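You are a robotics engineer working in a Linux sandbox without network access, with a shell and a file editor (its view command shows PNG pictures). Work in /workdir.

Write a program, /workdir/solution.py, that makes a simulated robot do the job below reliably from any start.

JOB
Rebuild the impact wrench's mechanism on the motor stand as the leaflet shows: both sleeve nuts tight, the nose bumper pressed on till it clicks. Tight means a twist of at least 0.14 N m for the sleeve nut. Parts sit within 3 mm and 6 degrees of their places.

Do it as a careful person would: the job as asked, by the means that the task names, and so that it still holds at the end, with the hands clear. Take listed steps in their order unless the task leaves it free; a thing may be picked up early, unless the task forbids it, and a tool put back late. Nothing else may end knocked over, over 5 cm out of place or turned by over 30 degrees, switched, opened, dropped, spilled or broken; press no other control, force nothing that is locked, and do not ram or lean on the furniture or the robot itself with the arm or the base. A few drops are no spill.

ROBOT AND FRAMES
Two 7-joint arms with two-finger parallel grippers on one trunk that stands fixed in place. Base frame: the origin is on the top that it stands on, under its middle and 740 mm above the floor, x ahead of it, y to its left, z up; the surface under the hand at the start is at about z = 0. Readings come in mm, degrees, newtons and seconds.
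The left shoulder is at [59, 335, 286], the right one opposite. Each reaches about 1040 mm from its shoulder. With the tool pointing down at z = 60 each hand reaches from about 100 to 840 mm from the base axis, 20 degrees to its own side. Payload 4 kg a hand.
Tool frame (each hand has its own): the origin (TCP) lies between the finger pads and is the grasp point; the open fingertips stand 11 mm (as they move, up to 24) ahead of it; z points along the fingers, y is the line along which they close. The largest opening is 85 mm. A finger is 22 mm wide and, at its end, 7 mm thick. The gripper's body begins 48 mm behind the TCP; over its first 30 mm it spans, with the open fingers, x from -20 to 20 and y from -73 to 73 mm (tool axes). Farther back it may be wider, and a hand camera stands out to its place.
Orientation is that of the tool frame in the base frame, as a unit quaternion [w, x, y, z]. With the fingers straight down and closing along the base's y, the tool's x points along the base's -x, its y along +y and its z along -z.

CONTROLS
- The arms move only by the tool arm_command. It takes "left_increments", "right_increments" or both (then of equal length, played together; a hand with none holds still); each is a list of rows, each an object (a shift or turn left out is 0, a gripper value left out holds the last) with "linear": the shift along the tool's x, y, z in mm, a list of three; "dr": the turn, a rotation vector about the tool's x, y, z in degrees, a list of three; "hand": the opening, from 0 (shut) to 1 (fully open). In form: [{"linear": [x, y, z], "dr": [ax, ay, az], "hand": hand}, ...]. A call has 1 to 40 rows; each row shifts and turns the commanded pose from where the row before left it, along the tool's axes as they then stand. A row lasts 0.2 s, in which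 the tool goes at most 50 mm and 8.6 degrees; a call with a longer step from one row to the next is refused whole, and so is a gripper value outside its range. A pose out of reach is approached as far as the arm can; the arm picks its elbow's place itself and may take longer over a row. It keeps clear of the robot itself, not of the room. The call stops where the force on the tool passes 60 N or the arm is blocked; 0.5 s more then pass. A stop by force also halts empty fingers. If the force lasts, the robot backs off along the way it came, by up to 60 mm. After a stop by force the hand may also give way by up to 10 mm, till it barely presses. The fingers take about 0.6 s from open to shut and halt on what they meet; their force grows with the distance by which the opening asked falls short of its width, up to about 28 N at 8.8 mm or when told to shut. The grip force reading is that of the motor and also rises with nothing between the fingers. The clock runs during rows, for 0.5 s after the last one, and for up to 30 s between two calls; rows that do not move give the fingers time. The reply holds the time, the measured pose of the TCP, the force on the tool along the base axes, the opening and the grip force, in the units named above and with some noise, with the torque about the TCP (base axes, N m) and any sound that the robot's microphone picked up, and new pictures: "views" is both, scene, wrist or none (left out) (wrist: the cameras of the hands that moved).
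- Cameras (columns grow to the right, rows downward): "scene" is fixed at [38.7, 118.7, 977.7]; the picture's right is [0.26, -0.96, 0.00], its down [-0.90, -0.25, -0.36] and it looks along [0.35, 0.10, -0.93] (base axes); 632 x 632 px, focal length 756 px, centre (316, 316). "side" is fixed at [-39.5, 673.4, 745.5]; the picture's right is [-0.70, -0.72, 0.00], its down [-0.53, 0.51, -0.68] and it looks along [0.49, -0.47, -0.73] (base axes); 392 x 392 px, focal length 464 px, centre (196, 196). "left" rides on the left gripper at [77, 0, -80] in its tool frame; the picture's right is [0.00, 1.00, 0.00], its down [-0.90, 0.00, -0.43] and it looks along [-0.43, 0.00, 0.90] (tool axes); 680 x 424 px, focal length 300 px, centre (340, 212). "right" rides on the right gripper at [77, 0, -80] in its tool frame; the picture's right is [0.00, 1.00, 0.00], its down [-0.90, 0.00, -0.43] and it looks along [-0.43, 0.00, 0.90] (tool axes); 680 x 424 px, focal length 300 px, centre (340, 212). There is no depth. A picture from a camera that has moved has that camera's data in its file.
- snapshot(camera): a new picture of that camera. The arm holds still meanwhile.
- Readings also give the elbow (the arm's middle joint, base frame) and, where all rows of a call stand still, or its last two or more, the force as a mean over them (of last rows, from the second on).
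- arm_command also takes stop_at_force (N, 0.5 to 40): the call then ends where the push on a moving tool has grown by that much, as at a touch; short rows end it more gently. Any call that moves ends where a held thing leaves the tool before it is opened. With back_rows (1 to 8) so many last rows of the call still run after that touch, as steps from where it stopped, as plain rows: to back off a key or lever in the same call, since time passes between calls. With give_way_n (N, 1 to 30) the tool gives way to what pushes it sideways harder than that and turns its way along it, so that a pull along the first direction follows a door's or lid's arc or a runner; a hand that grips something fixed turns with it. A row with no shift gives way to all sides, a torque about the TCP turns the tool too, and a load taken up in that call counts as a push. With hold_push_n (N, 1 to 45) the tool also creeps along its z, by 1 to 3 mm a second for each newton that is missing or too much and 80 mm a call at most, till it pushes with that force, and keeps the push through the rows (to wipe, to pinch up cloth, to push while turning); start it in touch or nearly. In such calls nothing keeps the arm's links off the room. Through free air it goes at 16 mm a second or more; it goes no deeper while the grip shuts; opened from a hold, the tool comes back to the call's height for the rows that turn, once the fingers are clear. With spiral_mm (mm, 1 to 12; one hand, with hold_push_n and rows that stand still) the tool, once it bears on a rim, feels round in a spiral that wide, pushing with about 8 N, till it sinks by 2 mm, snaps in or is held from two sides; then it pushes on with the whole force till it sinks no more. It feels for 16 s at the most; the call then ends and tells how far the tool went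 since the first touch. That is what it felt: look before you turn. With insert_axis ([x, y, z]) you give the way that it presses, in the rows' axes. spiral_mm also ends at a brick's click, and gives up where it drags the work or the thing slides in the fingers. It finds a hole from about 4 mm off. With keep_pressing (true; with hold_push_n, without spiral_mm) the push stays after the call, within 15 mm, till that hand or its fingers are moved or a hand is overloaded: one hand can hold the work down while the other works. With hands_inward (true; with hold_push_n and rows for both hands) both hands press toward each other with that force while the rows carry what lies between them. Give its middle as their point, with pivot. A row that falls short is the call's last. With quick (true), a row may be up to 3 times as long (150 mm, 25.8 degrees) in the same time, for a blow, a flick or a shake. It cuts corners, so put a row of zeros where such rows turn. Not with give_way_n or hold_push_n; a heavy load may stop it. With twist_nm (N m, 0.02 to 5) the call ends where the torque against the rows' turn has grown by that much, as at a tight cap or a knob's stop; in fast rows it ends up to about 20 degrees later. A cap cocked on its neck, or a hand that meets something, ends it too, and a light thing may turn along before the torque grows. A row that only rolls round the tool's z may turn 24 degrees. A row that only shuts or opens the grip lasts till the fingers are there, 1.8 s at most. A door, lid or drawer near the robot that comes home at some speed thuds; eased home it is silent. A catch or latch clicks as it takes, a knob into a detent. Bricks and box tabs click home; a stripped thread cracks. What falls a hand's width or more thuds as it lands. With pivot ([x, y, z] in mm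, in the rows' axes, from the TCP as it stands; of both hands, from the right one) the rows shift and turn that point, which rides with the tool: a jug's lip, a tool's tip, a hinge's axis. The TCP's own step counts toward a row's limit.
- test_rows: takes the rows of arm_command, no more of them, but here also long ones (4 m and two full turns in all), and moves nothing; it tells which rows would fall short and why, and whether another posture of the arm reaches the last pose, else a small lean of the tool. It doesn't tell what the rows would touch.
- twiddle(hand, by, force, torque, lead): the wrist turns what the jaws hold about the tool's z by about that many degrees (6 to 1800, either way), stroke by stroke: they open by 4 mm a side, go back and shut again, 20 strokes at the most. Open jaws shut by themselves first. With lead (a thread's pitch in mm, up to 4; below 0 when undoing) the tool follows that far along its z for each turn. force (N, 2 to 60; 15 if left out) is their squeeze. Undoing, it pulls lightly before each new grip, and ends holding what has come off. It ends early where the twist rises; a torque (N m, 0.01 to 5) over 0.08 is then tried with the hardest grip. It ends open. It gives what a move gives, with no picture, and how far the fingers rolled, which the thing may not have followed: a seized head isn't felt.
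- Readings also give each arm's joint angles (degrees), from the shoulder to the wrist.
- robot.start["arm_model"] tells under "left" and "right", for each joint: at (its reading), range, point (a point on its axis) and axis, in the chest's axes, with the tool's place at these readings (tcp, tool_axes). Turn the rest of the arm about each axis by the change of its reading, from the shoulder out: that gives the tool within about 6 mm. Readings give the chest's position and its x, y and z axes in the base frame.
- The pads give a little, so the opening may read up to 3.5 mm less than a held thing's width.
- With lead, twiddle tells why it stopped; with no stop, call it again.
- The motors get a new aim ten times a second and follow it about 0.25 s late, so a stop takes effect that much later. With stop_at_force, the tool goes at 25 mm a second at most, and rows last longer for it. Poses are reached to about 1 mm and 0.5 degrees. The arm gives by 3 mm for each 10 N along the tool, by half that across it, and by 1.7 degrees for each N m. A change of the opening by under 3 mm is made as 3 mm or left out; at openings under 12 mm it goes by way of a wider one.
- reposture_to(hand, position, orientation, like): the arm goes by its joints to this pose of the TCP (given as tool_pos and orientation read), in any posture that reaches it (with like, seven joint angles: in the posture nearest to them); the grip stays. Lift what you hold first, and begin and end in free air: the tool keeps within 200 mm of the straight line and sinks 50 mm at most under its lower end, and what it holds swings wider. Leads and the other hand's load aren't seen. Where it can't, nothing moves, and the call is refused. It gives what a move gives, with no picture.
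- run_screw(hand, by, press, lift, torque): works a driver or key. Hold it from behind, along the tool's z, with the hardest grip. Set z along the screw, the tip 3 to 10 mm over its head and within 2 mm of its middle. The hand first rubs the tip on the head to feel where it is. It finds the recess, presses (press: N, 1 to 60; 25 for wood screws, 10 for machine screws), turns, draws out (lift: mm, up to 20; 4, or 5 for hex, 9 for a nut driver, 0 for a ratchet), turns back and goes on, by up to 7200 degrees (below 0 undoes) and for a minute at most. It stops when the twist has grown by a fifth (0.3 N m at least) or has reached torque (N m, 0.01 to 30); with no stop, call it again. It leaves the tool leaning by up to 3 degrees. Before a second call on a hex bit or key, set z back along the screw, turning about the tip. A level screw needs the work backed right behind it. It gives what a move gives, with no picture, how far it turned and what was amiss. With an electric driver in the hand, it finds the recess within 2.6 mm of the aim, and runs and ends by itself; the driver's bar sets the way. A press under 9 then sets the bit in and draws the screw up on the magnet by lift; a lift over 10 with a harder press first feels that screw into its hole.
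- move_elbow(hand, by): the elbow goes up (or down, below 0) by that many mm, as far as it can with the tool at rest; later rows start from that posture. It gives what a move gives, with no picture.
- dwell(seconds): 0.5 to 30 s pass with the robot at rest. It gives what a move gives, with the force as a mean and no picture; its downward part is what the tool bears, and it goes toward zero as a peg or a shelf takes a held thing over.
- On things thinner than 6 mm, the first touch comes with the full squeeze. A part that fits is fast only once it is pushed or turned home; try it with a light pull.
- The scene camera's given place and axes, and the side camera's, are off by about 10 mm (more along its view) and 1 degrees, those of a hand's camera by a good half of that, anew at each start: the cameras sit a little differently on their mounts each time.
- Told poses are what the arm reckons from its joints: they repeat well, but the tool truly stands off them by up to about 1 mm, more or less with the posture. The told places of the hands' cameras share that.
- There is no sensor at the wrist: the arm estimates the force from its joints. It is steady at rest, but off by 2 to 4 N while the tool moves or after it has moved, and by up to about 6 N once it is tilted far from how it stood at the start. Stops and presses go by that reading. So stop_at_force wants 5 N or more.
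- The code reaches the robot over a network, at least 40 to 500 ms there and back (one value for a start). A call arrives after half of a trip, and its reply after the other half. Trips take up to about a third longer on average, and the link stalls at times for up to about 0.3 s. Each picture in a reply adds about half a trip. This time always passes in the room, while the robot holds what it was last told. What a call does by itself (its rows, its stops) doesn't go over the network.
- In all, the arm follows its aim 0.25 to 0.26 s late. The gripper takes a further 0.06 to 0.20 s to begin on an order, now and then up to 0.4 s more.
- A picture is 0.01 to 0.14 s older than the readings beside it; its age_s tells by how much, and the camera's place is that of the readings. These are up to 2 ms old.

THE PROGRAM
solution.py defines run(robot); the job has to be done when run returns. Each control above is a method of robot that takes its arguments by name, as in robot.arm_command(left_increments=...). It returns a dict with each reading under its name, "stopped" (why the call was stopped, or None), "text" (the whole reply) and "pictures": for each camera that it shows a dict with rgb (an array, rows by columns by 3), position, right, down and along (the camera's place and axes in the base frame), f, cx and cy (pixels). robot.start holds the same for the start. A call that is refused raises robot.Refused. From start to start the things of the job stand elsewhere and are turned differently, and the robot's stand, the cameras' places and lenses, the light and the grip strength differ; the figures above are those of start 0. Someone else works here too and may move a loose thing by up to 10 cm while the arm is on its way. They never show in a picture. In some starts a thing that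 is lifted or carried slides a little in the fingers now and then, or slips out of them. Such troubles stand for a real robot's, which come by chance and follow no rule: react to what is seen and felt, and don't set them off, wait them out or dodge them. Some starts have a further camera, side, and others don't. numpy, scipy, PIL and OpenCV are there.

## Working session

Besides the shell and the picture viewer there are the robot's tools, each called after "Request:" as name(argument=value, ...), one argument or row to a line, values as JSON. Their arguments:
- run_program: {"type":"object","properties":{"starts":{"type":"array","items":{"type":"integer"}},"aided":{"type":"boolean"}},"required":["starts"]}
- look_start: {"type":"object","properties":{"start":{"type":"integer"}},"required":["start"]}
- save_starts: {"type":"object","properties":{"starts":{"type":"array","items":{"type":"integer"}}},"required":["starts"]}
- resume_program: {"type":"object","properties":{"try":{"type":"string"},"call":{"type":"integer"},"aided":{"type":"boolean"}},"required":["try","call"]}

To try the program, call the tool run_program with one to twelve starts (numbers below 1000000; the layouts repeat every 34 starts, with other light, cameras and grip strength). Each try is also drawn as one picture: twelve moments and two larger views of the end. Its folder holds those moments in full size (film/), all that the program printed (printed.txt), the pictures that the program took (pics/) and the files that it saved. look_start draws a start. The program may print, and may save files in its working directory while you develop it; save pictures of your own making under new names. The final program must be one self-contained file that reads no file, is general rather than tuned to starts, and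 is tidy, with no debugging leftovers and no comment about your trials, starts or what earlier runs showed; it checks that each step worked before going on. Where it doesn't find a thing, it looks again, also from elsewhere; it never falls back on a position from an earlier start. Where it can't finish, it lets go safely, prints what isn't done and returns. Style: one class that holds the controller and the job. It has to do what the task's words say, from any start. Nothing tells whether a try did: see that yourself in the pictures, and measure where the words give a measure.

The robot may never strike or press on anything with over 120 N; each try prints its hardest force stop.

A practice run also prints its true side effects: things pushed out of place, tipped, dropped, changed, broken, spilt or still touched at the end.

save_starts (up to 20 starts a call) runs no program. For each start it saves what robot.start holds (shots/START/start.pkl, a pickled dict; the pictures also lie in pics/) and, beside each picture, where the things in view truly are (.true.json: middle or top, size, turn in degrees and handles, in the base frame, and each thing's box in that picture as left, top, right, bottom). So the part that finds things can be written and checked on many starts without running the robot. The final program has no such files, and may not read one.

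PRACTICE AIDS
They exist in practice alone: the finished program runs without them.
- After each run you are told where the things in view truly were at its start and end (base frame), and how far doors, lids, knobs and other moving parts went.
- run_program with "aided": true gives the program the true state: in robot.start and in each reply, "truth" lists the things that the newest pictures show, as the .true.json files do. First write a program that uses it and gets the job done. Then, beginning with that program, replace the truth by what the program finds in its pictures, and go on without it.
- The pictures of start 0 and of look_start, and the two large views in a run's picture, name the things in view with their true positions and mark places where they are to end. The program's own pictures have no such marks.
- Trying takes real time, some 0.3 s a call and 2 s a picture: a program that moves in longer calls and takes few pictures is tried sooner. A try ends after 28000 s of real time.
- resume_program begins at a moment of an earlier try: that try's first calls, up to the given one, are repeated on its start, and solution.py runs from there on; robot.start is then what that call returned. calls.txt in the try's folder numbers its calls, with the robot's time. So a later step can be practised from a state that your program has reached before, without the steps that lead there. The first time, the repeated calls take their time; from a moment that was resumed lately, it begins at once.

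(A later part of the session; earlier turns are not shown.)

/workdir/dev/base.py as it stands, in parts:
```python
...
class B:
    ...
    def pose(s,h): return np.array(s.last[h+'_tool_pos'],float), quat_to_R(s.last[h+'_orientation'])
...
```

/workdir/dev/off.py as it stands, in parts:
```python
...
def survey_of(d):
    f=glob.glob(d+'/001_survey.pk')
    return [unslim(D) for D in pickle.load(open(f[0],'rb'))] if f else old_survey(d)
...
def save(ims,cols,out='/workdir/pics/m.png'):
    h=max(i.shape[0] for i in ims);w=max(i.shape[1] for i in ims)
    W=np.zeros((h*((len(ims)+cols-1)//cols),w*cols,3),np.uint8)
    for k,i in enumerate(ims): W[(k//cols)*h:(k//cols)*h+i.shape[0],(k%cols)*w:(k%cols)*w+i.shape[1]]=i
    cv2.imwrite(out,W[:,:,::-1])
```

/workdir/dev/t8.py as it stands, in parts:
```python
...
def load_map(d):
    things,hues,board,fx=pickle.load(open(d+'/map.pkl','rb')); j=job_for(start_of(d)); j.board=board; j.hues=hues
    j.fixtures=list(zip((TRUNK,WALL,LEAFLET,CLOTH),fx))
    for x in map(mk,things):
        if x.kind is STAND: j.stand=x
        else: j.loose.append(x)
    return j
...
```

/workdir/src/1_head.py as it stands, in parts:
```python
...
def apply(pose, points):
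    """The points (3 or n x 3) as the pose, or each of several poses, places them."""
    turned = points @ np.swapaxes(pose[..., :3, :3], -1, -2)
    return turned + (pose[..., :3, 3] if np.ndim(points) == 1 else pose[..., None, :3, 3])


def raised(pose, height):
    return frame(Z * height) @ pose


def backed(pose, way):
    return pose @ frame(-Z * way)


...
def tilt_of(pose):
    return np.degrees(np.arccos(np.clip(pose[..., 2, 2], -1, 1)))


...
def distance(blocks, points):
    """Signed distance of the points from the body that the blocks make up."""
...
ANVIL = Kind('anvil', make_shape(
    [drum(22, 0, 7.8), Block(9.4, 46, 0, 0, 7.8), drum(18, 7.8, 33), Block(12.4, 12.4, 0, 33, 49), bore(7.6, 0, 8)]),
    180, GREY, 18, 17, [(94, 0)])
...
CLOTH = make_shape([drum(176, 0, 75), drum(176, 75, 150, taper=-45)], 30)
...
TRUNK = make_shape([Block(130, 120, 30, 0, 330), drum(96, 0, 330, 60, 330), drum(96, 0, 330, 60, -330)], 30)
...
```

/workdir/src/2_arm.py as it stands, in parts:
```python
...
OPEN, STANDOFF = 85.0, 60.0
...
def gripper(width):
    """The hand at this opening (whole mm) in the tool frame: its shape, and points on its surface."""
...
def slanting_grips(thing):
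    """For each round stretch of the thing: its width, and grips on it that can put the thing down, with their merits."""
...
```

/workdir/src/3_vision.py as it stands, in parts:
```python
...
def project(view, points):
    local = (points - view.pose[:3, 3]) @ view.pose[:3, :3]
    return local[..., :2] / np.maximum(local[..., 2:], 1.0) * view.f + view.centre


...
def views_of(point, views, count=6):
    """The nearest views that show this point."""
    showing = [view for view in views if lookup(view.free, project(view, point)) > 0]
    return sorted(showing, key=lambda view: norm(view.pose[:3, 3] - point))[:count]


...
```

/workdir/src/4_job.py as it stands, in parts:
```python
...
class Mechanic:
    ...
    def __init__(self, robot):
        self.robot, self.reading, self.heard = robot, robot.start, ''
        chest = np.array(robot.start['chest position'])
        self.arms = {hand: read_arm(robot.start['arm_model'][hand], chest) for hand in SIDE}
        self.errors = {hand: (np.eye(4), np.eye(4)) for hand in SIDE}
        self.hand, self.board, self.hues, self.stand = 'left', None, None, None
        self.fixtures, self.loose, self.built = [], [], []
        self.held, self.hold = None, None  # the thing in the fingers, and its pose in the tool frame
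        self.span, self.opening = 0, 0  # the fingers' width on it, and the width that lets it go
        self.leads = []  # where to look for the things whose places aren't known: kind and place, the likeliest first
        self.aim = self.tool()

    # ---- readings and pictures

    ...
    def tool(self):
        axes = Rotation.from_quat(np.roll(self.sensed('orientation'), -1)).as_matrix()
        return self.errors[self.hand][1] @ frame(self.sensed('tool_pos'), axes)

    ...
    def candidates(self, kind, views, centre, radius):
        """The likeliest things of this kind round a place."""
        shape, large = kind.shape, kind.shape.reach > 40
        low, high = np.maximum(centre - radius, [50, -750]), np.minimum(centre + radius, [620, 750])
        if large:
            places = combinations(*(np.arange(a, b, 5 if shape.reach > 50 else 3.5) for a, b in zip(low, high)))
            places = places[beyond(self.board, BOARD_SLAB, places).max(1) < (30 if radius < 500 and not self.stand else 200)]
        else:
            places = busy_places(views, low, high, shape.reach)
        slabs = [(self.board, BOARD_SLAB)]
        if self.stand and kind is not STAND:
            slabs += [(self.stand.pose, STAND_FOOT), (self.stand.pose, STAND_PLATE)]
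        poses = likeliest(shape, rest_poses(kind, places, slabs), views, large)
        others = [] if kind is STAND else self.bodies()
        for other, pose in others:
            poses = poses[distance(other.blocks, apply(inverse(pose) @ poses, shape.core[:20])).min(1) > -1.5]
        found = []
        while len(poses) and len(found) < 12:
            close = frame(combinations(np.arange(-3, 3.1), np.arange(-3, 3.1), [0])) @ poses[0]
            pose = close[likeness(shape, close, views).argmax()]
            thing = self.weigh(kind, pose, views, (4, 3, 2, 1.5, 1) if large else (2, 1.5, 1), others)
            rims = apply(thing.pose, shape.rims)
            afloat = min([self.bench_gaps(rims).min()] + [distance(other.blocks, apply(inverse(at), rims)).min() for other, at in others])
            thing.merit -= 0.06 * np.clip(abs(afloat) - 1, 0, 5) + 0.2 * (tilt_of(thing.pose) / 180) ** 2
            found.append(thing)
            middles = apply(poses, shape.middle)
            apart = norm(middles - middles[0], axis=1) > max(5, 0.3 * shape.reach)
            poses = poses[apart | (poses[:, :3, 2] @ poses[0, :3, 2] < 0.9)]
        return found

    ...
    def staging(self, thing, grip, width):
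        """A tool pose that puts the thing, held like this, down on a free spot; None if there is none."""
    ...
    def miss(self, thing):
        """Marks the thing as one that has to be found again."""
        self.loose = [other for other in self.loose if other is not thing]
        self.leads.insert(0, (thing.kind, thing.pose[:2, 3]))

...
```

```bash
cd /workdir && sed -n 421,900p src/4_job.py; cat src/dev_tail.py; cat build.py
```

```text
            room = np.minimum.reduce([self.room(backed(tools[some], way), size, thing)
                                      for way, size in ((0, width), (0, opening), (15, opening), (STANDOFF, opening))])
            if room.max(initial=0) > 2.5:
                return [SimpleNamespace(pose=thing.pose, grip=grips[k], width=width, opening=opening, merit=merits[k] + min(free, 8))
                        for k, free in zip(some, room) if free > 2.5]
        return []

    def square_plan(self, thing, step):
        """The best grip from straight above that also serves to put the part on; None if there is none."""
        kind = thing.kind
        rows = combinations(range(0, 360, 10), [0], [8 * (kind is SUN)], [kind.tip], [0])
        plans = self.usable(thing, kind.width, grip_poses(rows, kind.width), 0) if tilt_of(thing.pose) < 2 else []
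        for plan in plans if kind.period else ():
            plan.merit += self.placings(step, plan.grip)[1].max()
        return max((plan for plan in plans if plan.merit > 0), key=lambda plan: plan.merit, default=None)

    def slanting_plan(self, thing):
        """The best grip by which the thing can be stood on a free spot; None if there is none."""
        plans, poses = [], [thing.pose]
        if thing.kind in REVERSIBLE and tilt_of(thing.pose) > 60:
            poses.append(thing.pose @ frame(2 * thing.kind.shape.middle, turn(X, 180)))
        for thing.pose in poses:
            for width, grips, merits in slanting_grips(thing):
                plans += self.usable(thing, width, grips, merits)
        plans = sorted(plans, key=lambda plan: -plan.merit)[:20]
        return next((plan for plan in plans if self.staging(thing, plan.grip, plan.width) is not None), None)

    def plan_pick(self, thing, step):
        """Chooses the hand and the grip for the thing."""
        for hand in sorted(SIDE, key=lambda hand: SIDE[hand] * (self.stand.pose[1, 3] - thing.pose[1, 3])):
            self.use(hand)
            square = self.square_plan(thing, step)
            plan = square or self.slanting_plan(thing)
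            if plan:
                thing.pose, plan.square = plan.pose, bool(square)
                log('plan', thing.kind.name, self.hand, plan.square, 'pitch', round(180 - tilt_of(plan.grip)), 'pick', round(180 - tilt_of(thing.pose @ plan.grip)), 'w', plan.width, plan.opening, 'merit', round(plan.merit, 1))  #D
                return plan
        self.miss(thing)
        raise RuntimeError('neither hand can get at it')

    # ---- picking up and putting down

    def miss(self, thing):
        """Marks the thing as one that has to be found again."""
        self.loose = [other for other in self.loose if other is not thing]
        self.leads.insert(0, (thing.kind, thing.pose[:2, 3]))

    def nearest(self, step):
        """The loose part for this step that is nearest to its place."""
        place = apply(self.stand.pose, np.array(step.place))
        return min((thing for thing in self.loose if thing.kind is step.kind), key=lambda thing: norm(thing.pose[:3, 3] - place))

    def sight(self, thing):
        """Looks at a loose thing from close by and corrects its pose; tells how far off that was."""
        view, kind, before, others = self.look(), thing.kind, thing.pose, self.bodies(thing)
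        upright = tilt_of(before) < 2
        yaws = np.arange(-kind.period / 2, kind.period / 2, 6) if upright and kind.period else [0]
        poses = nudged(before, combinations(range(-12, 13), range(-12, 13), [0], [0], [0], yaws), before[:3, 3])
        here, there = (self.weigh(kind, pose, [view], (3, 2, 1.5, 1, 1), others)
                       for pose in (before, poses[likeness(kind.shape, poses, [view]).argmax()]))
        seen = there if there.merit > here.merit + 0.04 else here
        log('sight', kind.name, difference(seen.pose, before), round(here.merit, 2), round(there.merit, 2))  #D
        show('sight', view, [(kind.shape, seen.pose)])  #D
        if seen.merit < 0.5:
            self.miss(thing)
            raise RuntimeError('it is no longer where it was')
        off = norm(apply(seen.pose, kind.shape.rims) - apply(before, kind.shape.rims), axis=1).max()
        thing.views = [view] + thing.views[:3] * bool(off < 4)
        thing.pose = seen.pose if upright else self.weigh(kind, seen.pose, thing.views, others=others).pose
        return off

    def grasp(self, step):
        """Closes the fingers on the step's part; tells whether they hold it from straight above."""
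        for _ in range(3):
            thing = self.nearest(step)
            plan = self.plan_pick(thing, step)
            self.set_fingers(plan.opening)
            self.travel(backed(thing.pose @ plan.grip, STANDOFF))
            if self.sight(thing) < 4:
                break
        self.miss(thing)
        self.opening = plan.width + 7
        self.glide(backed(thing.pose @ plan.grip, 22), 15)
        if self.feel(thing.pose @ plan.grip, 3):
            raise RuntimeError('the fingers met something on their way down')
        self.set_fingers(plan.width - 6 if thing.kind is BUMPER else 0)
        if thing.kind is not BUMPER and abs(self.width() - plan.width + 1) > 3.5:
            raise RuntimeError('the fingers closed on something else')
        self.held, self.hold, self.span = thing, centred(inverse(self.tool()) @ thing.pose), self.width()
        self.inspect(self.look(), [1.5, 0.5, 0.05, 0.1, 0.1, 3] if plan.square else [1.5, 0.5, 1, 0.1, 2, 2])
        return plan.square

    def inspect(self, view, doubt, may_have_slid=False):
        """Measures how the held thing sits between the fingers."""
        shape, tool = self.held.kind.shape, self.tool()
        own = [SimpleNamespace(**{**vars(view), 'pose': self.camera()})]
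        others = [(other, inverse(tool) @ pose) for other, pose in self.bodies()]
        hold, share = fit(shape, self.hold, own, doubt, (3, 2, 1.5, 1, 1), others)
        log('in hand', difference(hold, self.hold), round(share, 2))  #D
        if may_have_slid:
            tips = fingertip(self.width())
            overlap = tips - apply(self.hold, shape.rims)[:, 2].min()
            ways, swings = combinations(np.arange(0, min(overlap, 30)), range(-30, 31, 3)).T
            poses = nudged(self.hold, np.c_[np.outer(ways, -tool[2, :3]), np.outer(swings, Y)], Z * (tips - 6))
            slid, slid_share = fit(shape, poses[likeness(shape, poses, own).argmax()], own, [1, 0.3, 2, 0.1, 3, 3], (2, 1.5, 1), others)
            log('  slid?', difference(slid, self.hold), round(slid_share, 2), slid_share > 1.2 * share + 0.03)  #D
            if slid_share > 1.2 * share + 0.03:
                hold = slid
        self.hold = hold
        true_hold(self)  #D
        show('hand', own[0], [(shape, hold)], others)  #D

    def fetch(self, step):
        """Takes the step's part up from straight above. Where it can't be taken so, it is first stood on a free spot."""
        for _ in range(4):
            square = self.grasp(step)
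            self.glide(raised(self.aim, 45 if step.kind is NUT and square else 20), 8)
            if square:
                return
            self.set_down()
        raise RuntimeError('it will not stand for a grip from above')

    def free_pose(self):
        """A tool pose that puts the held thing down on a free spot."""
        goal = self.staging(self.held, inverse(self.hold), self.opening - 7)
        if goal is None:
            raise RuntimeError('there is no free spot to put it down')
        return goal

    def set_down(self):
        """Stands the held thing on a free spot, and lets go."""
        thing, shape = self.held, self.held.kind.shape
        goal = self.free_pose()
        self.travel(raised(goal, 20))
        pose = goal @ self.hold
        self.inspect(self.look(), [0.5, 0.3, 0.5, 0.1, 2, 1], True)
        goal = pose @ inverse(self.hold)
        self.glide(raised(goal, 12))
        self.feel(raised(goal, -6), 1.5)
        self.release()
        if tilt_of(pose) < 80:
            place = apply(pose, shape.middle)[None, :2]
            upright = Rotation.align_vectors([Z], [pose[:3, 2]])[0].as_matrix() @ pose[:3, :3]
            pose = resting(shape, upright, place, self.floor(place))[0]
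        thing.pose, thing.views = pose, []
        self.loose.append(thing)

    def release(self):
        """Opens the fingers and draws them back."""
        if self.held:
            self.part_with()
        if self.width() < self.opening - 2:
            self.set_fingers(self.opening)
        if self.aim[2, 3] < 240:
            self.glide(backed(self.aim, 45), 9)

    def let_go(self):
        """Lowers whatever is still in the fingers, however it hangs there, onto the bench, and takes the hand away."""
        if self.held and self.gaps(self.load(self.aim)).min() > 3:
            self.span = self.width()
            path = sweep(self.aim, self.grounded(), 10)
            if min(self.gaps(self.load(path)).min(), self.room(path, self.span).min()) < 2:
                self.travel(raised(self.free_pose(), 30))
            self.feel(raised(self.grounded(), -4), 3)
        self.release()

    def grounded(self):
        """The tool pose straight below, at which the held thing reaches the bench."""
        load = self.load(self.aim)
        return raised(self.aim, -(load[:, 2] - self.floor(load[:, :2])).min())

    # ---- putting on

    def check_stand(self, view):
        """Corrects the stand's pose, and with it those of the parts on it, by a close view."""
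        others = self.bodies(self.stand) + [(self.held.kind.shape, self.tool() @ self.hold)]
        before = self.stand.pose
        pose, share = fit(STAND.shape, before, [view], [2, 2, 0.05, 0.05, 0.05, 2], (4, 3, 2, 1.5, 1, 1), others)
        log('stand', difference(pose, before), round(share, 2))  #D
        show('stand', view, [(STAND.shape, pose)], others)  #D
        if share < 0.25:
            found = self.candidates(STAND, self.views_round(before[:3, 3] + 50 * Z), before[:2, 3], 130)
            pose = max(found, key=lambda stand: stand.merit).pose
            pose = pose @ frame(axes=turn(Z, 180.0 * (pose[:3, 0] @ before[:3, 0] < 0)))
            log('stand again', difference(pose, before), max(stand.merit for stand in found))  #D
        for thing in [self.stand] + self.built:
            thing.pose = pose @ inverse(before) @ thing.pose

    def height(self):
        """How high the held part's base is over the stand's."""
        return (inverse(self.stand.pose) @ self.tool() @ self.hold)[2, 3]

    def over(self, place, height):
        """The tool pose that holds the part at this height over its place."""
        return self.stand.pose @ raised(place, height - place[2, 3]) @ inverse(self.hold)

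    def line_up(self, place, height):
        """Holds the part over its place, and measures both anew."""
        self.travel(self.over(place, height))
        view = self.look()
        self.inspect(view, [1, 0.5, 0.05, 0.1, 0.1, 3], True)
        if tilt_of(self.hold) < 172:
            raise RuntimeError('it hangs askew in the fingers')
        self.check_stand(view)

    def lower(self, step, place):
        """Lowers the part, feeling for its way where it catches; tells whether it went on."""
        rest, heights = step.place[2] + step.proud, [step.gates[0] + 7]
        while heights[-1] > rest - 3:
            heights.append(heights[-1] - (1.5 if any(-3 < heights[-1] - gate < 7 for gate in (*step.gates, rest)) else 4))
        self.travel(self.over(place, heights[0]))
        self.follow(np.array([self.over(place, height) for height in heights[1:]]), stop_at_force=7)
        log('down at', round(self.height() - rest, 1))  #D
        before = np.inf
        while rest + 2.5 < self.height() < before - 1:
            before = self.height()
            self.command([{}] * 3, hold_push_n=8, spiral_mm=3)
            log('spiral', round(self.height() - rest, 1), self.reading['stopped'])  #D
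        return self.height() < max(rest + 2.5, step.gates[-1] - 5)

    def insert(self, step):
        """Brings the held part to its place on the stand."""
        poses, merits = self.placings(step, inverse(self.hold))
        place, hover = poses[merits.argmax()], step.gates[0] + 8
        log('placing', round(np.degrees(np.arctan2(place[1, 0], place[0, 0]))), round(merits.max(), 1))  #D
        clear = max(hover + 17, self.summit() - self.stand.pose[2, 3] + 20)
        self.line_up(place, clear)
        for _ in range(3):
            self.line_up(place, hover)
            if self.lower(step, place):
                return
            self.glide(raised(self.aim, hover - self.height()), 6)
        self.glide(raised(self.aim, clear - self.height()))
        raise RuntimeError('it will not go on')

    def tighten(self, step):
        """Screws the held nut down till it is tight."""
        self.part_with()
        if tilt_of(self.aim) < 178.5:
            self.set_fingers(self.opening)
            upright = Rotation.align_vectors([-Z], [self.aim[:3, 2]])[0].as_matrix() @ self.aim[:3, :3]
            self.glide(frame([*apply(self.stand.pose, np.array(step.place))[:2], self.aim[2, 3]], upright))
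        for _ in range(7):
            stopped = self.call('twiddle', hand=self.hand, by=1800, torque=NUT_TWIST, lead=NUT_LEAD)
            log('twiddle', round(self.height() - step.place[2], 1), stopped)  #D
            if 'twist' in stopped and self.height() < step.place[2] + 3:
                return
            if stopped:
                self.call('twiddle', hand=self.hand, by=-540, lead=-NUT_LEAD)
                raise RuntimeError('it does not run down its thread: ' + stopped)
        raise RuntimeError('it does not come tight')

    def press(self, step):
        """Presses the bumper down with the fingertips till it clicks."""
        width = 33
        reach = frame(Z * (step.kind.shape.rims[:, 2].max() + fingertip(width)), pointing_down(0))
        poses, merits = self.placings(step, reach)
        for attempt in range(3):
            sector = np.arange(len(poses)) * 6 // len(poses) % 3 == attempt
            tool = self.stand.pose @ poses[sector][merits[sector].argmax()] @ reach
            self.set_fingers(width)
            self.travel(raised(tool, 25))
            self.feel(raised(tool, -2), 1.5)
            log('touch', round(self.tool()[2, 3] - tool[2, 3], 1))  #D
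            self.command([{}] * 8, hold_push_n=26)
            log('pressed', round(self.tool()[2, 3] - tool[2, 3], 1), self.heard)  #D
            self.glide(raised(tool, 45), 9)
            self.set_fingers(self.opening)
            if 'snap' in self.heard or 'click' in self.heard:
                return
        raise RuntimeError('it has not clicked')

    def put_on(self, step):
        """Does one step of the leaflet from wherever its part is now, and checks it."""
        part = self.nearest(step)
        there = self.in_place(part, step)
        if not there:
            self.fetch(step)
            self.insert(step)
        elif step.kind is NUT:
            self.grasp(step)
        if self.held:
            if step.kind is NUT:
                self.tighten(step)
            self.release()
            part = self.on_stand(step, [self.look()])
            show('sits', part.views[0], [(step.kind.shape, part.pose)], self.bodies())  #D
            if part.merit < SEEN or not self.in_place(part, step):
                raise RuntimeError('it is not seen in its place')
        self.miss(part)
        if step.kind is BUMPER:
            self.press(step)
        part.pose = self.stand.pose @ frame(step.place)
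        self.built.append(part)

    def carry_out(self, step):
        """Tries the step till it has worked; tells whether it has."""
        log('\n=====', step.kind.name)  #D
        self.heard = ''
        for attempt in range(12):
            try:
                if attempt:
                    self.let_go()
                if self.board is None:
                    self.map_bench()
                self.search(step)
                self.put_on(step)
                return True
            except (RuntimeError, ValueError, self.robot.Refused) as trouble:
                print(f'{step.kind.name}: {trouble}')
                log('!!!', trouble, traceback.format_exc() if isinstance(trouble, ValueError) else '')  #D
            except LookupError as trouble:
                print(trouble)
                log(traceback.format_exc())  #D
                break
        return False

    def run(self):
        done = len(list(itertools.takewhile(self.carry_out, STEPS)))
        for tidy in (self.let_go, self.park):
            try:
                tidy()
            except (RuntimeError, self.robot.Refused) as trouble:
                print(f'while taking the hand away: {trouble}')
        print('Done.' if done == len(STEPS) else 'Not put on: ' + ', '.join(step.kind.name for step in STEPS[done:]))


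def run(robot):
    Mechanic(robot).run()
import pickle, time, traceback
np.set_printoptions(suppress=True, linewidth=200, precision=2)
LOG = open('log.txt', 'w')
COUNT = [0]


def log(*a):
    print(*a, file=LOG, flush=True)


def trace(job, control, a, aim):
    r, h = job.reading, job.hand
    rows = a.get(h + '_increments', [])
    opts = {k: v for k, v in a.items() if k not in (h + '_increments', 'hand', 'position', 'orientation', 'like')}
    log('   >', r['clock'], h[0], control[:7], len(rows), opts or '', job.tool()[:3, 3].round(1), '' if aim is None else difference(job.tool(), aim).round(1), 'F', r[h + '_ft_force'], 'Tz', r[h + '_wrist_torque'][2], 'w', r[h + '_width'], r[h + '_gripper_force'],
        'j', [round(v) for v in r[h + '_joint angles']], (r['stopped'] or '').replace('; the commanded pose is now the measured one', '').replace('the force on the tool changed by as much as was asked; the commanded pose now lies on the row\'s line, as far along as the tool got', 'touch'), r.get('heard') or '')


def slim(view):
    return dict(rgb=np.uint8(view.image * 255 + .5), pose=view.pose, f=view.f, centre=view.centre, hand=view.hand, free=view.free.astype(bool))


def keep_views(name, views):
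    COUNT[0] += 1
    pickle.dump([slim(v) for v in views], open(f'{COUNT[0]:03d}_{name}.pk', 'wb'))


def show(name, view, bodies, others=()):
    COUNT[0] += 1
    name = f'{COUNT[0]:03d}_{name}'
    log('  pic', name)
    edges = [project(view, apply(pose, visible_edges(shape, pose, view, others)[0])) for shape, pose in bodies]
    pickle.dump(dict(view=slim(view), edges=edges, poses=[p for _, p in bodies], others=[(s.blocks and [tuple(b) for b in s.blocks], p) for s, p in others]), open(name + '.pk', 'wb'))


TRUTH = [None]


def true_hold(job):
    if TRUTH[0]:
        pose = job.tool() @ job.hold
        c = apply(pose, job.held.kind.shape.middle)
        mine = [t for t in TRUTH[0] if job.held.kind.name in t['name']]
        if mine:
            t = min(mine, key=lambda t: norm(np.array(t['centre']) - c))
            log('  true', (np.array(t['centre']) - c).round(1), 'tilt', t.get('tilt'), round(float(tilt_of(pose))), 'yaw', t.get('yaw'))


class Spy:
    def __init__(self, robot):
        self._r = robot

    def __getattr__(self, name):
        return getattr(self._r, name)

    def snapshot(self, **a):
        r = self._r.snapshot(**a)
        TRUTH[0] = r.get('truth')
        return r


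_run = run


def run(robot):
    try:
        _run(Spy(robot))
    except Exception:
        log(traceback.format_exc())
        print(traceback.format_exc()[-600:])
import sys,glob,re
dev=len(sys.argv)<2 or sys.argv[1]!='final'
text=''.join(open(f).read() for f in sorted(glob.glob('/workdir/src/[1-9]_*.py')))
if dev: text+='\n\n'+open('/workdir/src/dev_tail.py').read()
else: text=''.join(l for l in text.splitlines(True) if not l.rstrip().endswith('#D'))
compile(text,'solution.py','exec')
open('/workdir/solution.py','w').write(text)
print('dev' if dev else 'final',text.count('\n'),'lines')
```

```bash
cd /workdir && cat dev/off.py dev/t1.py dev/t8.py dev/sh.py; ls runs | tail -30; head -c 2500 all.txt
```

```text
import sys,os,pickle,glob,json,time
os.makedirs('/tmp/off',exist_ok=True); os.chdir('/tmp/off')
exec(open('/workdir/solution.py').read())
VERB=[True]
def log(*a):
    if VERB[0]: print(*a)
def show(*a,**k): pass
def keep_views(*a): pass
def unslim(D): return make_view(np.float32(D['rgb'])/255,D['pose'],D['f'],D['centre'],D['hand'],np.float32(D['free']))
def truth(s): 
    out={}
    for f in sorted(glob.glob(f'/workdir/shots/{s%34}/pics/*.true.json')):
        for t in json.load(open(f))['things']: out[(t['name'],tuple(t['centre']))]=t
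    return list(out.values())
def old_survey(d):
    V=[]
    P,mounts,spots=pickle.load(open(d+'/ba.pk','rb'))
    for h in('right','left'):
        for k in range(12):
            c=pickle.load(open(f'{d}/{h}{k}.pkl','rb'))['pic']
            free=np.zeros((424,680),np.float32); free[3:-3,3:-3]=1; free[262:,:250]=0; free[262:,430:]=0
            V.append(make_view(np.float32(c['rgb'])/255,P[len(V)],300.4,np.array([339.5,211.5]),h,free))
    return V
def survey_of(d):
    f=glob.glob(d+'/001_survey.pk')
    return [unslim(D) for D in pickle.load(open(f[0],'rb'))] if f else old_survey(d)
def job_for(s):
    start=pickle.load(open(f'/workdir/shots/{s%34}/start.pkl','rb'))
    j=Mechanic(SimpleNamespace(start=start,Refused=KeyError))
    j.use=lambda hand: setattr(j,'hand',hand)
    return j
def start_of(d): return int(d.split('start')[1])
def save(ims,cols,out='/workdir/pics/m.png'):
    h=max(i.shape[0] for i in ims);w=max(i.shape[1] for i in ims)
    W=np.zeros((h*((len(ims)+cols-1)//cols),w*cols,3),np.uint8)
    for k,i in enumerate(ims): W[(k//cols)*h:(k//cols)*h+i.shape[0],(k%cols)*w:(k%cols)*w+i.shape[1]]=i
    cv2.imwrite(out,W[:,:,::-1])
exec(open('/workdir/dev/off.py').read())
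VERB[0]=False
for d in sys.argv[1:]:
    d='/workdir/'+d; s=start_of(d); V=survey_of(d); j=job_for(s); t=time.time()
    j.find_board(V)
    j.locate(V,j.board[:2,3],480); T=truth(s)
    pickle.dump(([(x.kind.name,x.pose,x.merit) for x in j.things()],j.hues,j.board,[p for _,p in j.fixtures]),open(d+'/map.pkl','wb'))
    print('start',s,'time',round(time.time()-t),'missing',[k.name for k in j.missing()],'low',[(x.kind.name,round(float(x.merit),2)) for x in j.things() if x.merit<.9],flush=True)
    for x in j.things():
        c=apply(x.pose,x.kind.shape.middle); tt=min((t for t in T if x.kind.name in t['name']),key=lambda t:norm(t['centre']-c))
        if norm(tt['centre']-c)>2.5 or abs(tt['tilt']%180-tilt_of(x.pose))>4: print('   off',x.kind.name,c-tt['centre'],tt['tilt'],round(tilt_of(x.pose)),round(x.merit,2))
# plans from saved maps
exec(open('/workdir/dev/t3.py').read())
VERB[0]=False
def load_map(d):
    things,hues,board,fx=pickle.load(open(d+'/map.pkl','rb')); j=job_for(start_of(d)); j.board=board; j.hues=hues
    j.fixtures=list(zip((TRUNK,WALL,LEAFLET,CLOTH),fx))
    for x in map(mk,things):
        if x.kind is STAND: j.stand=x
        else: j.loose.append(x)
    return j
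def report(j,x,step):
    try:
        p=j.plan_pick(x,step)
        if not p.square:
            g=j.staging(x,p.grip,p.width)
            print('   slant',x.kind.name,j.hand,x.pose[:2,3].round(),'tilt',round(tilt_of(x.pose)),'pitch',round(180-tilt_of(p.grip)),'pick',round(180-tilt_of(x.pose@p.grip)),'w',p.width,'lean',round(tilt_of(g@inverse(p.grip))),'put',round(180-tilt_of(g)),round(p.merit,1))
    except RuntimeError as e: print('   NO PLAN',x.kind.name,x.pose[:3,3],tilt_of(x.pose))
if sys.argv[1:2]!=['lib']:
  for d in sys.argv[1:]:
    d='/workdir/'+d; j=load_map(d); print(d[-8:]); t=time.time()
    for step in STEPS:
        x=j.nearest(step)
        if tilt_of(x.pose)>2 or '-a' in os.environ.get('A',''): report(j,x,step)
        j.miss(x); x.pose=j.stand.pose@frame(step.place); j.built.append(x)
import sys,pickle,glob,numpy as np,cv2,argparse
a=argparse.ArgumentParser();a.add_argument('run');a.add_argument('pats',nargs='+');a.add_argument('-c',type=int,default=4);a.add_argument('-s',type=int,default=340);a.add_argument('-f',action='store_true');a.add_argument('-n',action='store_true');a.add_argument('-p',type=float,default=1.3)
a=a.parse_args()
d=glob.glob(f'/workdir/runs/{a.run}*')[0]
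ims=[]
for p in a.pats:
  for f in sorted(glob.glob(f'{d}/*{p}*.pk')):
    D=pickle.load(open(f,'rb'))
    for D in ([dict(view=v,edges=[]) for v in D] if isinstance(D,list) else [D]):
        im=D['view']['rgb']; E=np.vstack(D['edges']) if D['edges'] else np.zeros((0,2))
        if a.f or len(E)<3: s=a.s/680; M=np.array([[s,0,0],[0,s,0.]]); size=(a.s,int(424*s))
        else:
            c=(E.min(0)+E.max(0))/2; h=max((E.max(0)-E.min(0)).max()/2*a.p,30); s=a.s/2/h; M=np.array([[s,0,a.s/2-s*c[0]],[0,s,a.s/2-s*c[1]]]); size=(a.s,a.s)
        im=(255*(cv2.warpAffine(im,M,size,flags=cv2.INTER_CUBIC)/255.)**.7).astype(np.uint8)
        if not a.n:
            for u in E@M[:,:2].T+M[:,2]: cv2.circle(im,(int(round(u[0])),int(round(u[1]))),1 if a.s>300 else 0,(0,255,0),-1)
        cv2.putText(im,f.split('/')[-1][:-3],(3,14),0,.45,(255,255,0),1); ims.append(im)
h=max(i.shape[0] for i in ims);w=max(i.shape[1] for i in ims); c=min(a.c,len(ims))
W=np.zeros((h*((len(ims)+c-1)//c),w*c,3),np.uint8)
for k,i in enumerate(ims): W[(k//c)*h:(k//c)*h+i.shape[0],(k%c)*w:(k%c)*w+i.shape[1]]=i
cv2.imwrite('/workdir/pics/m.png',W[:,:,::-1])
003_start7
004_start0
005_start9
006_start9
007_start9
008_start0
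009_start0
009_start10
010_start1
010_start11
010_start13
010_start14
010_start17
010_start22
010_start29
010_start3
010_start32
010_start9
011_start9
012_start9
013_start9
014_start15
014_start2
014_start24
014_start27
014_start4
015_start4
016_start4
--- 0 16 ['scene', 'right', 'left', 'side'] [357.9, 462.8, 356.3] [375.7, 15.2, 334.2] [-0.1, -0.0, 285.7] [ 38.7 118.7 977.7] 755.8 300.4
    motor stand [369.0, 150.0, 57.0] [144.0, 110.0, 89.0] 170.0 0 [12.0, 101.0] 
    sun gear [279.0, 449.0, 18.0] [11.0, 11.0, 12.0] 45.0 0 [12.0, 24.0] 
    planet gear [146.0, 383.0, 6.0] [15.0, 16.0, 12.0] -17.0 0 [0.0, 12.0] 
    planet gear [295.0, 245.0, 18.0] [15.0, 16.0, 12.0] -115.0 0 [12.0, 24.0] 
    planet gear [238.0, 343.0, 18.0] [15.0, 16.0, 12.0] 1.0 0 [12.0, 24.0] 
    ring gear [360.0, 290.0, 18.0] [54.0, 54.0, 12.0] 136.0 0 [12.0, 24.0] 
    cam shaft [399.0, 377.0, 43.0] [42.0, 42.0, 62.0] 25.0 0 [12.0, 74.0] 
    spring seat [264.0, 394.0, 19.0] [37.0, 37.0, 13.0] -150.0 0 [12.0, 25.0] 
    hammer spring [466.0, 340.0, 23.0] [31.0, 31.0, 22.0] -104.0 0 [12.0, 34.0] 
    impact hammer [533.0, 419.0, 14.0] [46.0, 46.0, 29.0] -106.0 0 [0.0, 29.0] 
    square drive anvil [238.0, -116.0, 37.0] [22.0, 46.0, 49.0] -170.0 0 [12.0, 61.0] 
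    bronze bushing [213.0, -4.0, 13.0] [26.0, 26.0, 11.0] -95.0 90 [-5.0, 31.0] 
    hammer case [446.0, -26.0, 60.0] [112.0, 61.0, 96.0] -90.0 0 [12.0, 108.0] 
    sleeve nut [358.0, 24.0, 55.0] [21.0, 21.0, 86.0] -90.0 0 [12.0, 98.0] 
    sleeve nut [358.0, -46.0, 55.0] [21.0, 21.0, 86.0] -90.0 0 [12.0, 98.0] 
    nose bumper [305.0, -7.0, 19.0] [42.0, 42.0, 13.0] -138.0 0 [12.0, 25.0] 
--- 1 16 ['scene', 'right', 'left', 'side'] [423.6, 340.6, 302.9] [375.4, -25.9, 357.4] [-0.1, 0.1, 285.7] [245.2 719.3 765.6] 718.9 300.4
    motor stand [285.0, 88.0, 57.0] [144.0, 110.0, 89.0] -18.0 0 [12.0, 101.0] 
    sun gear [314.0, 395.0, 18.0] [11.0, 11.0, 12.0] -174.0 0 [12.0, 24.0] 
    planet gear [276.0, 437.0, 6.0] [15.0, 16.0, 12.0] -47.0 0 [0.0, 12.0] 
    planet gear [161.0, 254.0, 6.0] [15.0, 16.0, 12.0] -115.0 0 [0.0, 12.0] 
    planet gear [268.0, 303.0, 18.0] [15.0, 16.0, 12.0] 96.0 0 [12.0, 24.0] 
    ring gear [308.0, 209.0, 18.0] [54.0, 54.0, 12.0] -90.0 0 [12.0, 24.0] 
    cam shaft [347.0, 306.0, 43.0] [42.0, 42.0, 62.0] -18.0 0 [12.0, 74.0] 
    spring seat [233.0, 236.0, 19.0] [37.0, 37.0, 13.0] -108.0 0 [12.0, 25.0] 
    hammer spring [408.0, 5.0, 23.0] [31.0, 31.0, 22.0] 39.0 0 [12.0, 34.0] 
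    impact hammer [420.0, 279.0, 26.0] [46.0, 46.0, 29.0] -16.0 0 [12.0, 41.0] 
    square drive anvil [138.0, -186.0, 25.0] [22.0, 46.0, 49.0] -28.0 0 [0.0, 49.0] 
    bronze bushing [192.0, -71.0, 18.0] [26.0, 26.0, 11.0] 159.0 0 [12.0, 23.0] 
    hammer case [416.0, -1
```

```bash
cd /workdir && python3 - <<'E'
import re,ast
L={}
for l in open('all.txt'):
    if l.startswith('---'): s=int(l.split()[1]); L[s]=[]
    else:
        m=re.match(r'\s+([a-z ]+) (\[.*?\]) (\[.*?\]) (\S+) (\S+) (\[.*?\])',l)
        if m: L[s].append((m[1],ast.literal_eval(m[2]),float(m[4]),float(m[5])))
import numpy as np
A=np.array([t[1] for s in L for t in L[s]])
print(A.min(0),A.max(0))
print(sorted((t[1][0],t[1][1],t[0],s) for s in L for t in L[s])[:12])
for s in L:
    print(s,len(L[s]),[(t[0],t[1],t[3]) for t in L[s] if t[3]>2])
E
cat dev/t3.py
```

```text
[  68. -528.    6.] [545. 545.  60.]
[(68.0, -106.0, 'nose bumper', 24), (78.0, 151.0, 'sun gear', 33), (84.0, 139.0, 'spring seat', 23), (116.0, -42.0, 'nose bumper', 26), (117.0, 247.0, 'planet gear', 8), (119.0, 140.0, 'spring seat', 13), (121.0, 128.0, 'spring seat', 27), (122.0, -194.0, 'nose bumper', 8), (123.0, -166.0, 'nose bumper', 6), (123.0, -108.0, 'nose bumper', 9), (129.0, 86.0, 'nose bumper', 15), (131.0, 153.0, 'sun gear', 2)]
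0 16 [('bronze bushing', [213.0, -4.0, 13.0], 90.0)]
1 16 [('nose bumper', [196.0, -300.0, 17.0], 36.0)]
2 16 []
3 16 [('planet gear', [203.0, 404.0, 6.0], 180.0), ('square drive anvil', [207.0, -140.0, 31.0], 20.0)]
4 16 []
5 16 [('bronze bushing', [325.0, -303.0, 13.0], 46.0)]
6 16 [('square drive anvil', [355.0, -429.0, 11.0], 91.0)]
7 16 [('square drive anvil', [190.0, 24.0, 10.0], 95.0)]
8 16 [('planet gear', [199.0, 247.0, 6.0], 180.0)]
9 16 []
10 16 [('square drive anvil', [315.0, -528.0, 10.0], 96.0), ('nose bumper', [212.0, -314.0, 13.0], 21.0)]
11 16 [('planet gear', [315.0, 341.0, 8.0], 90.0)]
12 16 [('planet gear', [217.0, 359.0, 8.0], 90.0)]
13 16 [('nose bumper', [309.0, -402.0, 16.0], 30.0)]
14 16 [('square drive anvil', [177.0, 0.0, 10.0], 96.0)]
15 16 []
16 16 [('bronze bushing', [167.0, 70.0, 12.0], 38.0), ('nose bumper', [160.0, -146.0, 13.0], 20.0)]
17 16 [('planet gear', [210.0, 408.0, 8.0], 90.0), ('nose bumper', [344.0, -255.0, 15.0], 26.0)]
18 16 [('spring seat', [306.0, 484.0, 14.0], 27.0)]
19 16 [('square drive anvil', [259.0, -340.0, 10.0], 94.0)]
20 16 [('spring seat', [219.0, 418.0, 16.0], 34.0)]
21 16 [('nose bumper', [221.0, -473.0, 16.0], 33.0)]
22 16 [('impact hammer', [527.0, 417.0, 21.0], 17.0), ('nose bumper', [210.0, 117.0, 13.0], 20.0)]
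23 16 [('planet gear', [340.0, 333.0, 8.0], 90.0), ('nose bumper', [220.0, -350.0, 16.0], 30.0)]
24 16 []
25 16 [('spring seat', [222.0, 356.0, 17.0], 39.0)]
26 16 [('spring seat', [381.0, 438.0, 13.0], 23.0), ('square drive anvil', [365.0, -330.0, 11.0], 91.0)]
27 16 [('planet gear', [314.0, 250.0, 6.0], 180.0)]
28 16 [('spring seat', [215.0, 374.0, 14.0], 26.0)]
29 16 [('square drive anvil', [178.0, -330.0, 10.0], 96.0), ('bronze bushing', [166.0, -114.0, 12.0], 35.0)]
30 16 [('spring seat', [220.0, 431.0, 16.0], 36.0)]
31 16 [('spring seat', [349.0, 529.0, 16.0], 38.0), ('square drive anvil', [214.0, 130.0, 33.0], 31.0)]
32 16 [('spring seat', [333.0, 330.0, 16.0], 35.0)]
33 16 [('spring seat', [219.0, 171.0, 15.0], 31.0)]
exec(open('/workdir/dev/off.py').read())
K={k.name:k for k in [STAND]+[s.kind for s in STEPS]}
def crop(view,shape,pose,label,size=200,dots=True):
    E=project(view,apply(pose,visible_edges(shape,pose,view,())[0]))
    if len(E)<3: return np.zeros((size,size,3),np.uint8)
    c=(E.min(0)+E.max(0))/2; h=max((E.max(0)-E.min(0)).max()/2*1.5,20); s=size/2/h; M=np.array([[s,0,size/2-s*c[0]],[0,s,size/2-s*c[1]]])
    im=(255*np.clip(cv2.warpAffine(view.image,M,(size,size),flags=cv2.INTER_CUBIC),0,1)**.7).astype(np.uint8)
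    if dots:
        for u in (E@M[:,:2].T+M[:,2])[::2]: cv2.circle(im,(int(round(u[0])),int(round(u[1]))),0,(0,255,0),-1)
    cv2.putText(im,label,(2,12),0,.4,(255,255,0),1); return im
def mk(t): return SimpleNamespace(kind=K[t[0]],pose=t[1],merit=t[2])
if __name__=='__main__' and len(sys.argv)>1 and sys.argv[1]=='go':
  ims=[]
  for d in ['014_start2','014_start27','010_start3','010_start22']:
    d='/workdir/runs/'+d; V=survey_of(d); allc,things,hues,board=pickle.load(open(d+'/cands.pkl','rb'))
    things=[mk(t) for t in things]
    false=sorted([x for x in map(mk,allc) if not any(overlapping(x,o) for o in things)],key=lambda x:-x.merit)[:4]
    for x in false+[t for t in things if t.kind in (HAMMER,BUMPER,ANVIL)]:
        v=views_of(apply(x.pose,x.kind.shape.middle),V)[0]
        ims.append(crop(v,x.kind.shape,x.pose,f'{x.kind.name[-8:]} {x.merit:.2f} {x.pose[0,3]:.0f},{x.pose[1,3]:.0f}'))
  save(ims,7)
```

```bash
cd /workdir && cat > dev/t9.py <<'E'
exec(open('/workdir/dev/t3.py').read())
d='/workdir/runs/010_start22'; V=survey_of(d)
p=np.array([50,-297,8.])
ims=[]
for v in views_of(p,V,4):
    im=np.uint8(255*v.image**.7).copy(); u=project(v,p); cv2.circle(im,tuple(np.int32(u)),14,(0,255,0),1)
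    for e in project(v,TRUNK.rims): cv2.circle(im,tuple(np.int32(e)),1,(255,0,0),-1)
    ims.append(im)
save(ims,2)
E
python3 dev/t9.py
```

```text
(no output)
```

View /workdir/pics/m.png

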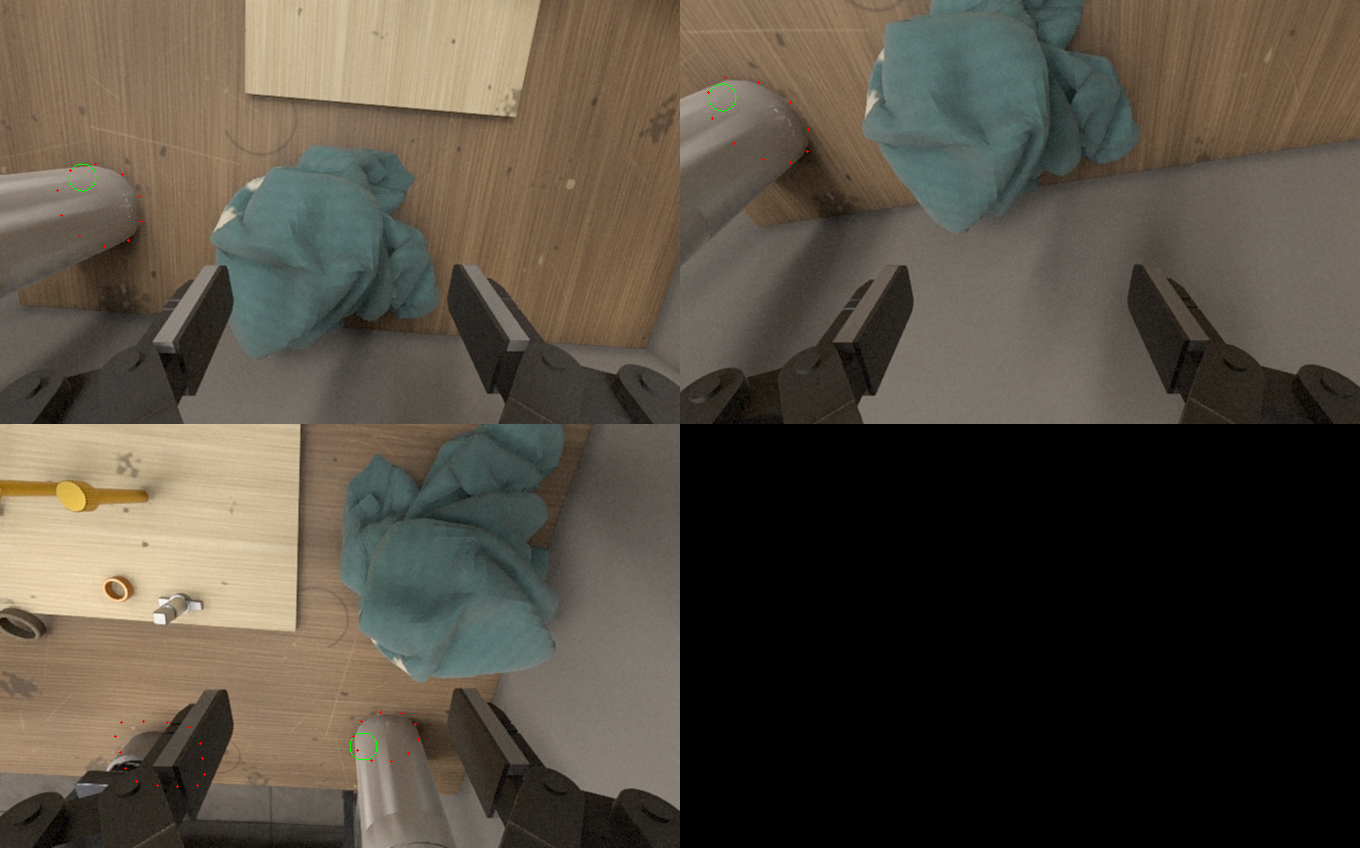

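```bash
cd /workdir && python3 - <<'E'
p='src/4_job.py'; s=open(p).read()
s=s.replace("""        for other, pose in others:
            poses = poses[distance(other""","""        for other, pose in others + [(TRUNK, np.eye(4))]:
            poses = poses[distance(other""")
s=s.replace("""            thing.merit -= 0.06 * np.clip(abs(afloat) - 1, 0, 5) + 0.2 * (tilt_of(thing.pose) / 180) ** 2
""","""            failures = sum(norm(place - thing.pose[:3, 3]) < shape.reach for other, place in self.doubted if other is kind)
            thing.merit -= 0.06 * np.clip(abs(afloat) - 1, 0, 5) + 0.2 * (tilt_of(thing.pose) / 180) ** 2 + 0.1 * failures
""")
s=s.replace("""        self.aim = self.tool()

    # ---- readings""","""        self.doubted = []  # kinds and places of the finds that came to nothing
        self.aim = self.tool()

    # ---- readings""")
s=s.replace("""        self.miss(thing)
        raise RuntimeError('neither hand can get at it')""","""        self.doubt(thing)
        raise RuntimeError('neither hand can get at it')""")
s=s.replace("""            self.miss(thing)
            raise RuntimeError('it is no longer where it was')""","""            self.doubt(thing)
            raise RuntimeError('it is no longer where it was')""")
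s=s.replace("""    def nearest(self, step):""","""    def doubt(self, thing):
        self.miss(thing)
        self.doubted.append((thing.kind, thing.pose[:3, 3]))

    def nearest(self, step):""")
open(p,'w').write(s)
E
python3 build.py
cat > dev/t10.py <<'E'
import sys; sys.argv[1:1]=['lib']
exec(open('/workdir/dev/t8.py').read())
j=load_map('/workdir/runs/010_start29')
print(j.board[:3,3], [p[:3,3] for _,p in j.fixtures], j.stand.pose[:3,3])
x=[t for t in j.loose if t.kind is ANVIL][0]
print(x.pose)
for t in j.loose:
    if norm(t.pose[:3,3]-x.pose[:3,3])<150: print(t.kind.name,t.pose[:3,3])
j.hand='right'
for width,grips,merits in slanting_grips(x):
    tools=x.pose@grips
    slack=np.minimum.reduce([j.slack(backed(tools, way)) for way in (0, STANDOFF)] + [j.slack(raised(tools, 50))])
    own=distance(x.kind.shape.blocks, apply(grips, gripper(round(width + 4))[1])).min(1)
    ok=(slack>3)&(own>0.7)
    room=np.minimum.reduce([j.room(backed(tools[ok], way), size, x) for way, size in ((0, width), (0, width+7), (15, width+7), (STANDOFF, width+7))]) if ok.any() else np.zeros(0)
    print(width,len(grips),(slack>3).sum(),ok.sum(),np.sort(room)[::-1][:10])
    for k in np.argsort(-room)[:5]:
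        g=grips[ok][k]; print('   ',round(180-tilt_of(g)),round(180-tilt_of(x.pose@g)),(x.pose@g)[:3,2],merits[ok][k],room[k], j.staging(x,g,width) is not None, (merits>merits[ok][k]).sum())
V=survey_of('/workdir/runs/010_start29'); p=x.pose[:3,3]
ims=[]
for v in views_of(p,V,2):
    im=np.uint8(255*v.image**.7).copy()
    for e in project(v,apply(x.pose,x.kind.shape.rims)): cv2.circle(im,tuple(np.int32(e)),0,(0,255,0),-1)
    for sh,po in j.fixtures:
        if sh is CLOTH or sh is TRUNK:
            for e in project(v,apply(po,sh.rims)): cv2.circle(im,tuple(np.int32(e)),1,(255,0,0),-1)
    ims.append(im)
save(ims,2)
E
python3 dev/t10.py
```

```text
dev 1531 lines
[315.47  64.4   -0.01] [array([0., 0., 0.]), array([315.47,  64.4 ,  -0.01]), array([487.47,  54.4 ,  -0.01]), array([ 265.47, -435.6 ,    0.  ])] [290.66  63.04  11.92]
[[   0.16    0.62   -0.77  195.94]
 [  -0.01   -0.78   -0.63 -313.85]
 [  -0.99    0.11   -0.12   11.92]
 [   0.      0.      0.      1.  ]]
anvil [ 195.94 -313.85   11.92]
22 420 74 0 []
18 1685 169 66 [ -5.6   -5.6   -6.35  -8.44  -9.37 -10.22 -10.26 -10.31 -10.31 -10.47]
    130 38 [-0.25 -0.56 -0.79] -7.298841538424211 -5.598884258040108 True 1603
    130 38 [-0.25 -0.56 -0.79] -7.298841538424211 -5.598884258040108 True 1603
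    140 47 [-0.39 -0.62 -0.69] -7.8529148697345 -6.354406223003863 True 1656
    130 34 [-0.37 -0.41 -0.83] -6.154382155930934 -8.441489025259491 True 1361
    140 44 [-0.49 -0.49 -0.72] -6.750034190181566 -9.373022915253514 True 1487
```

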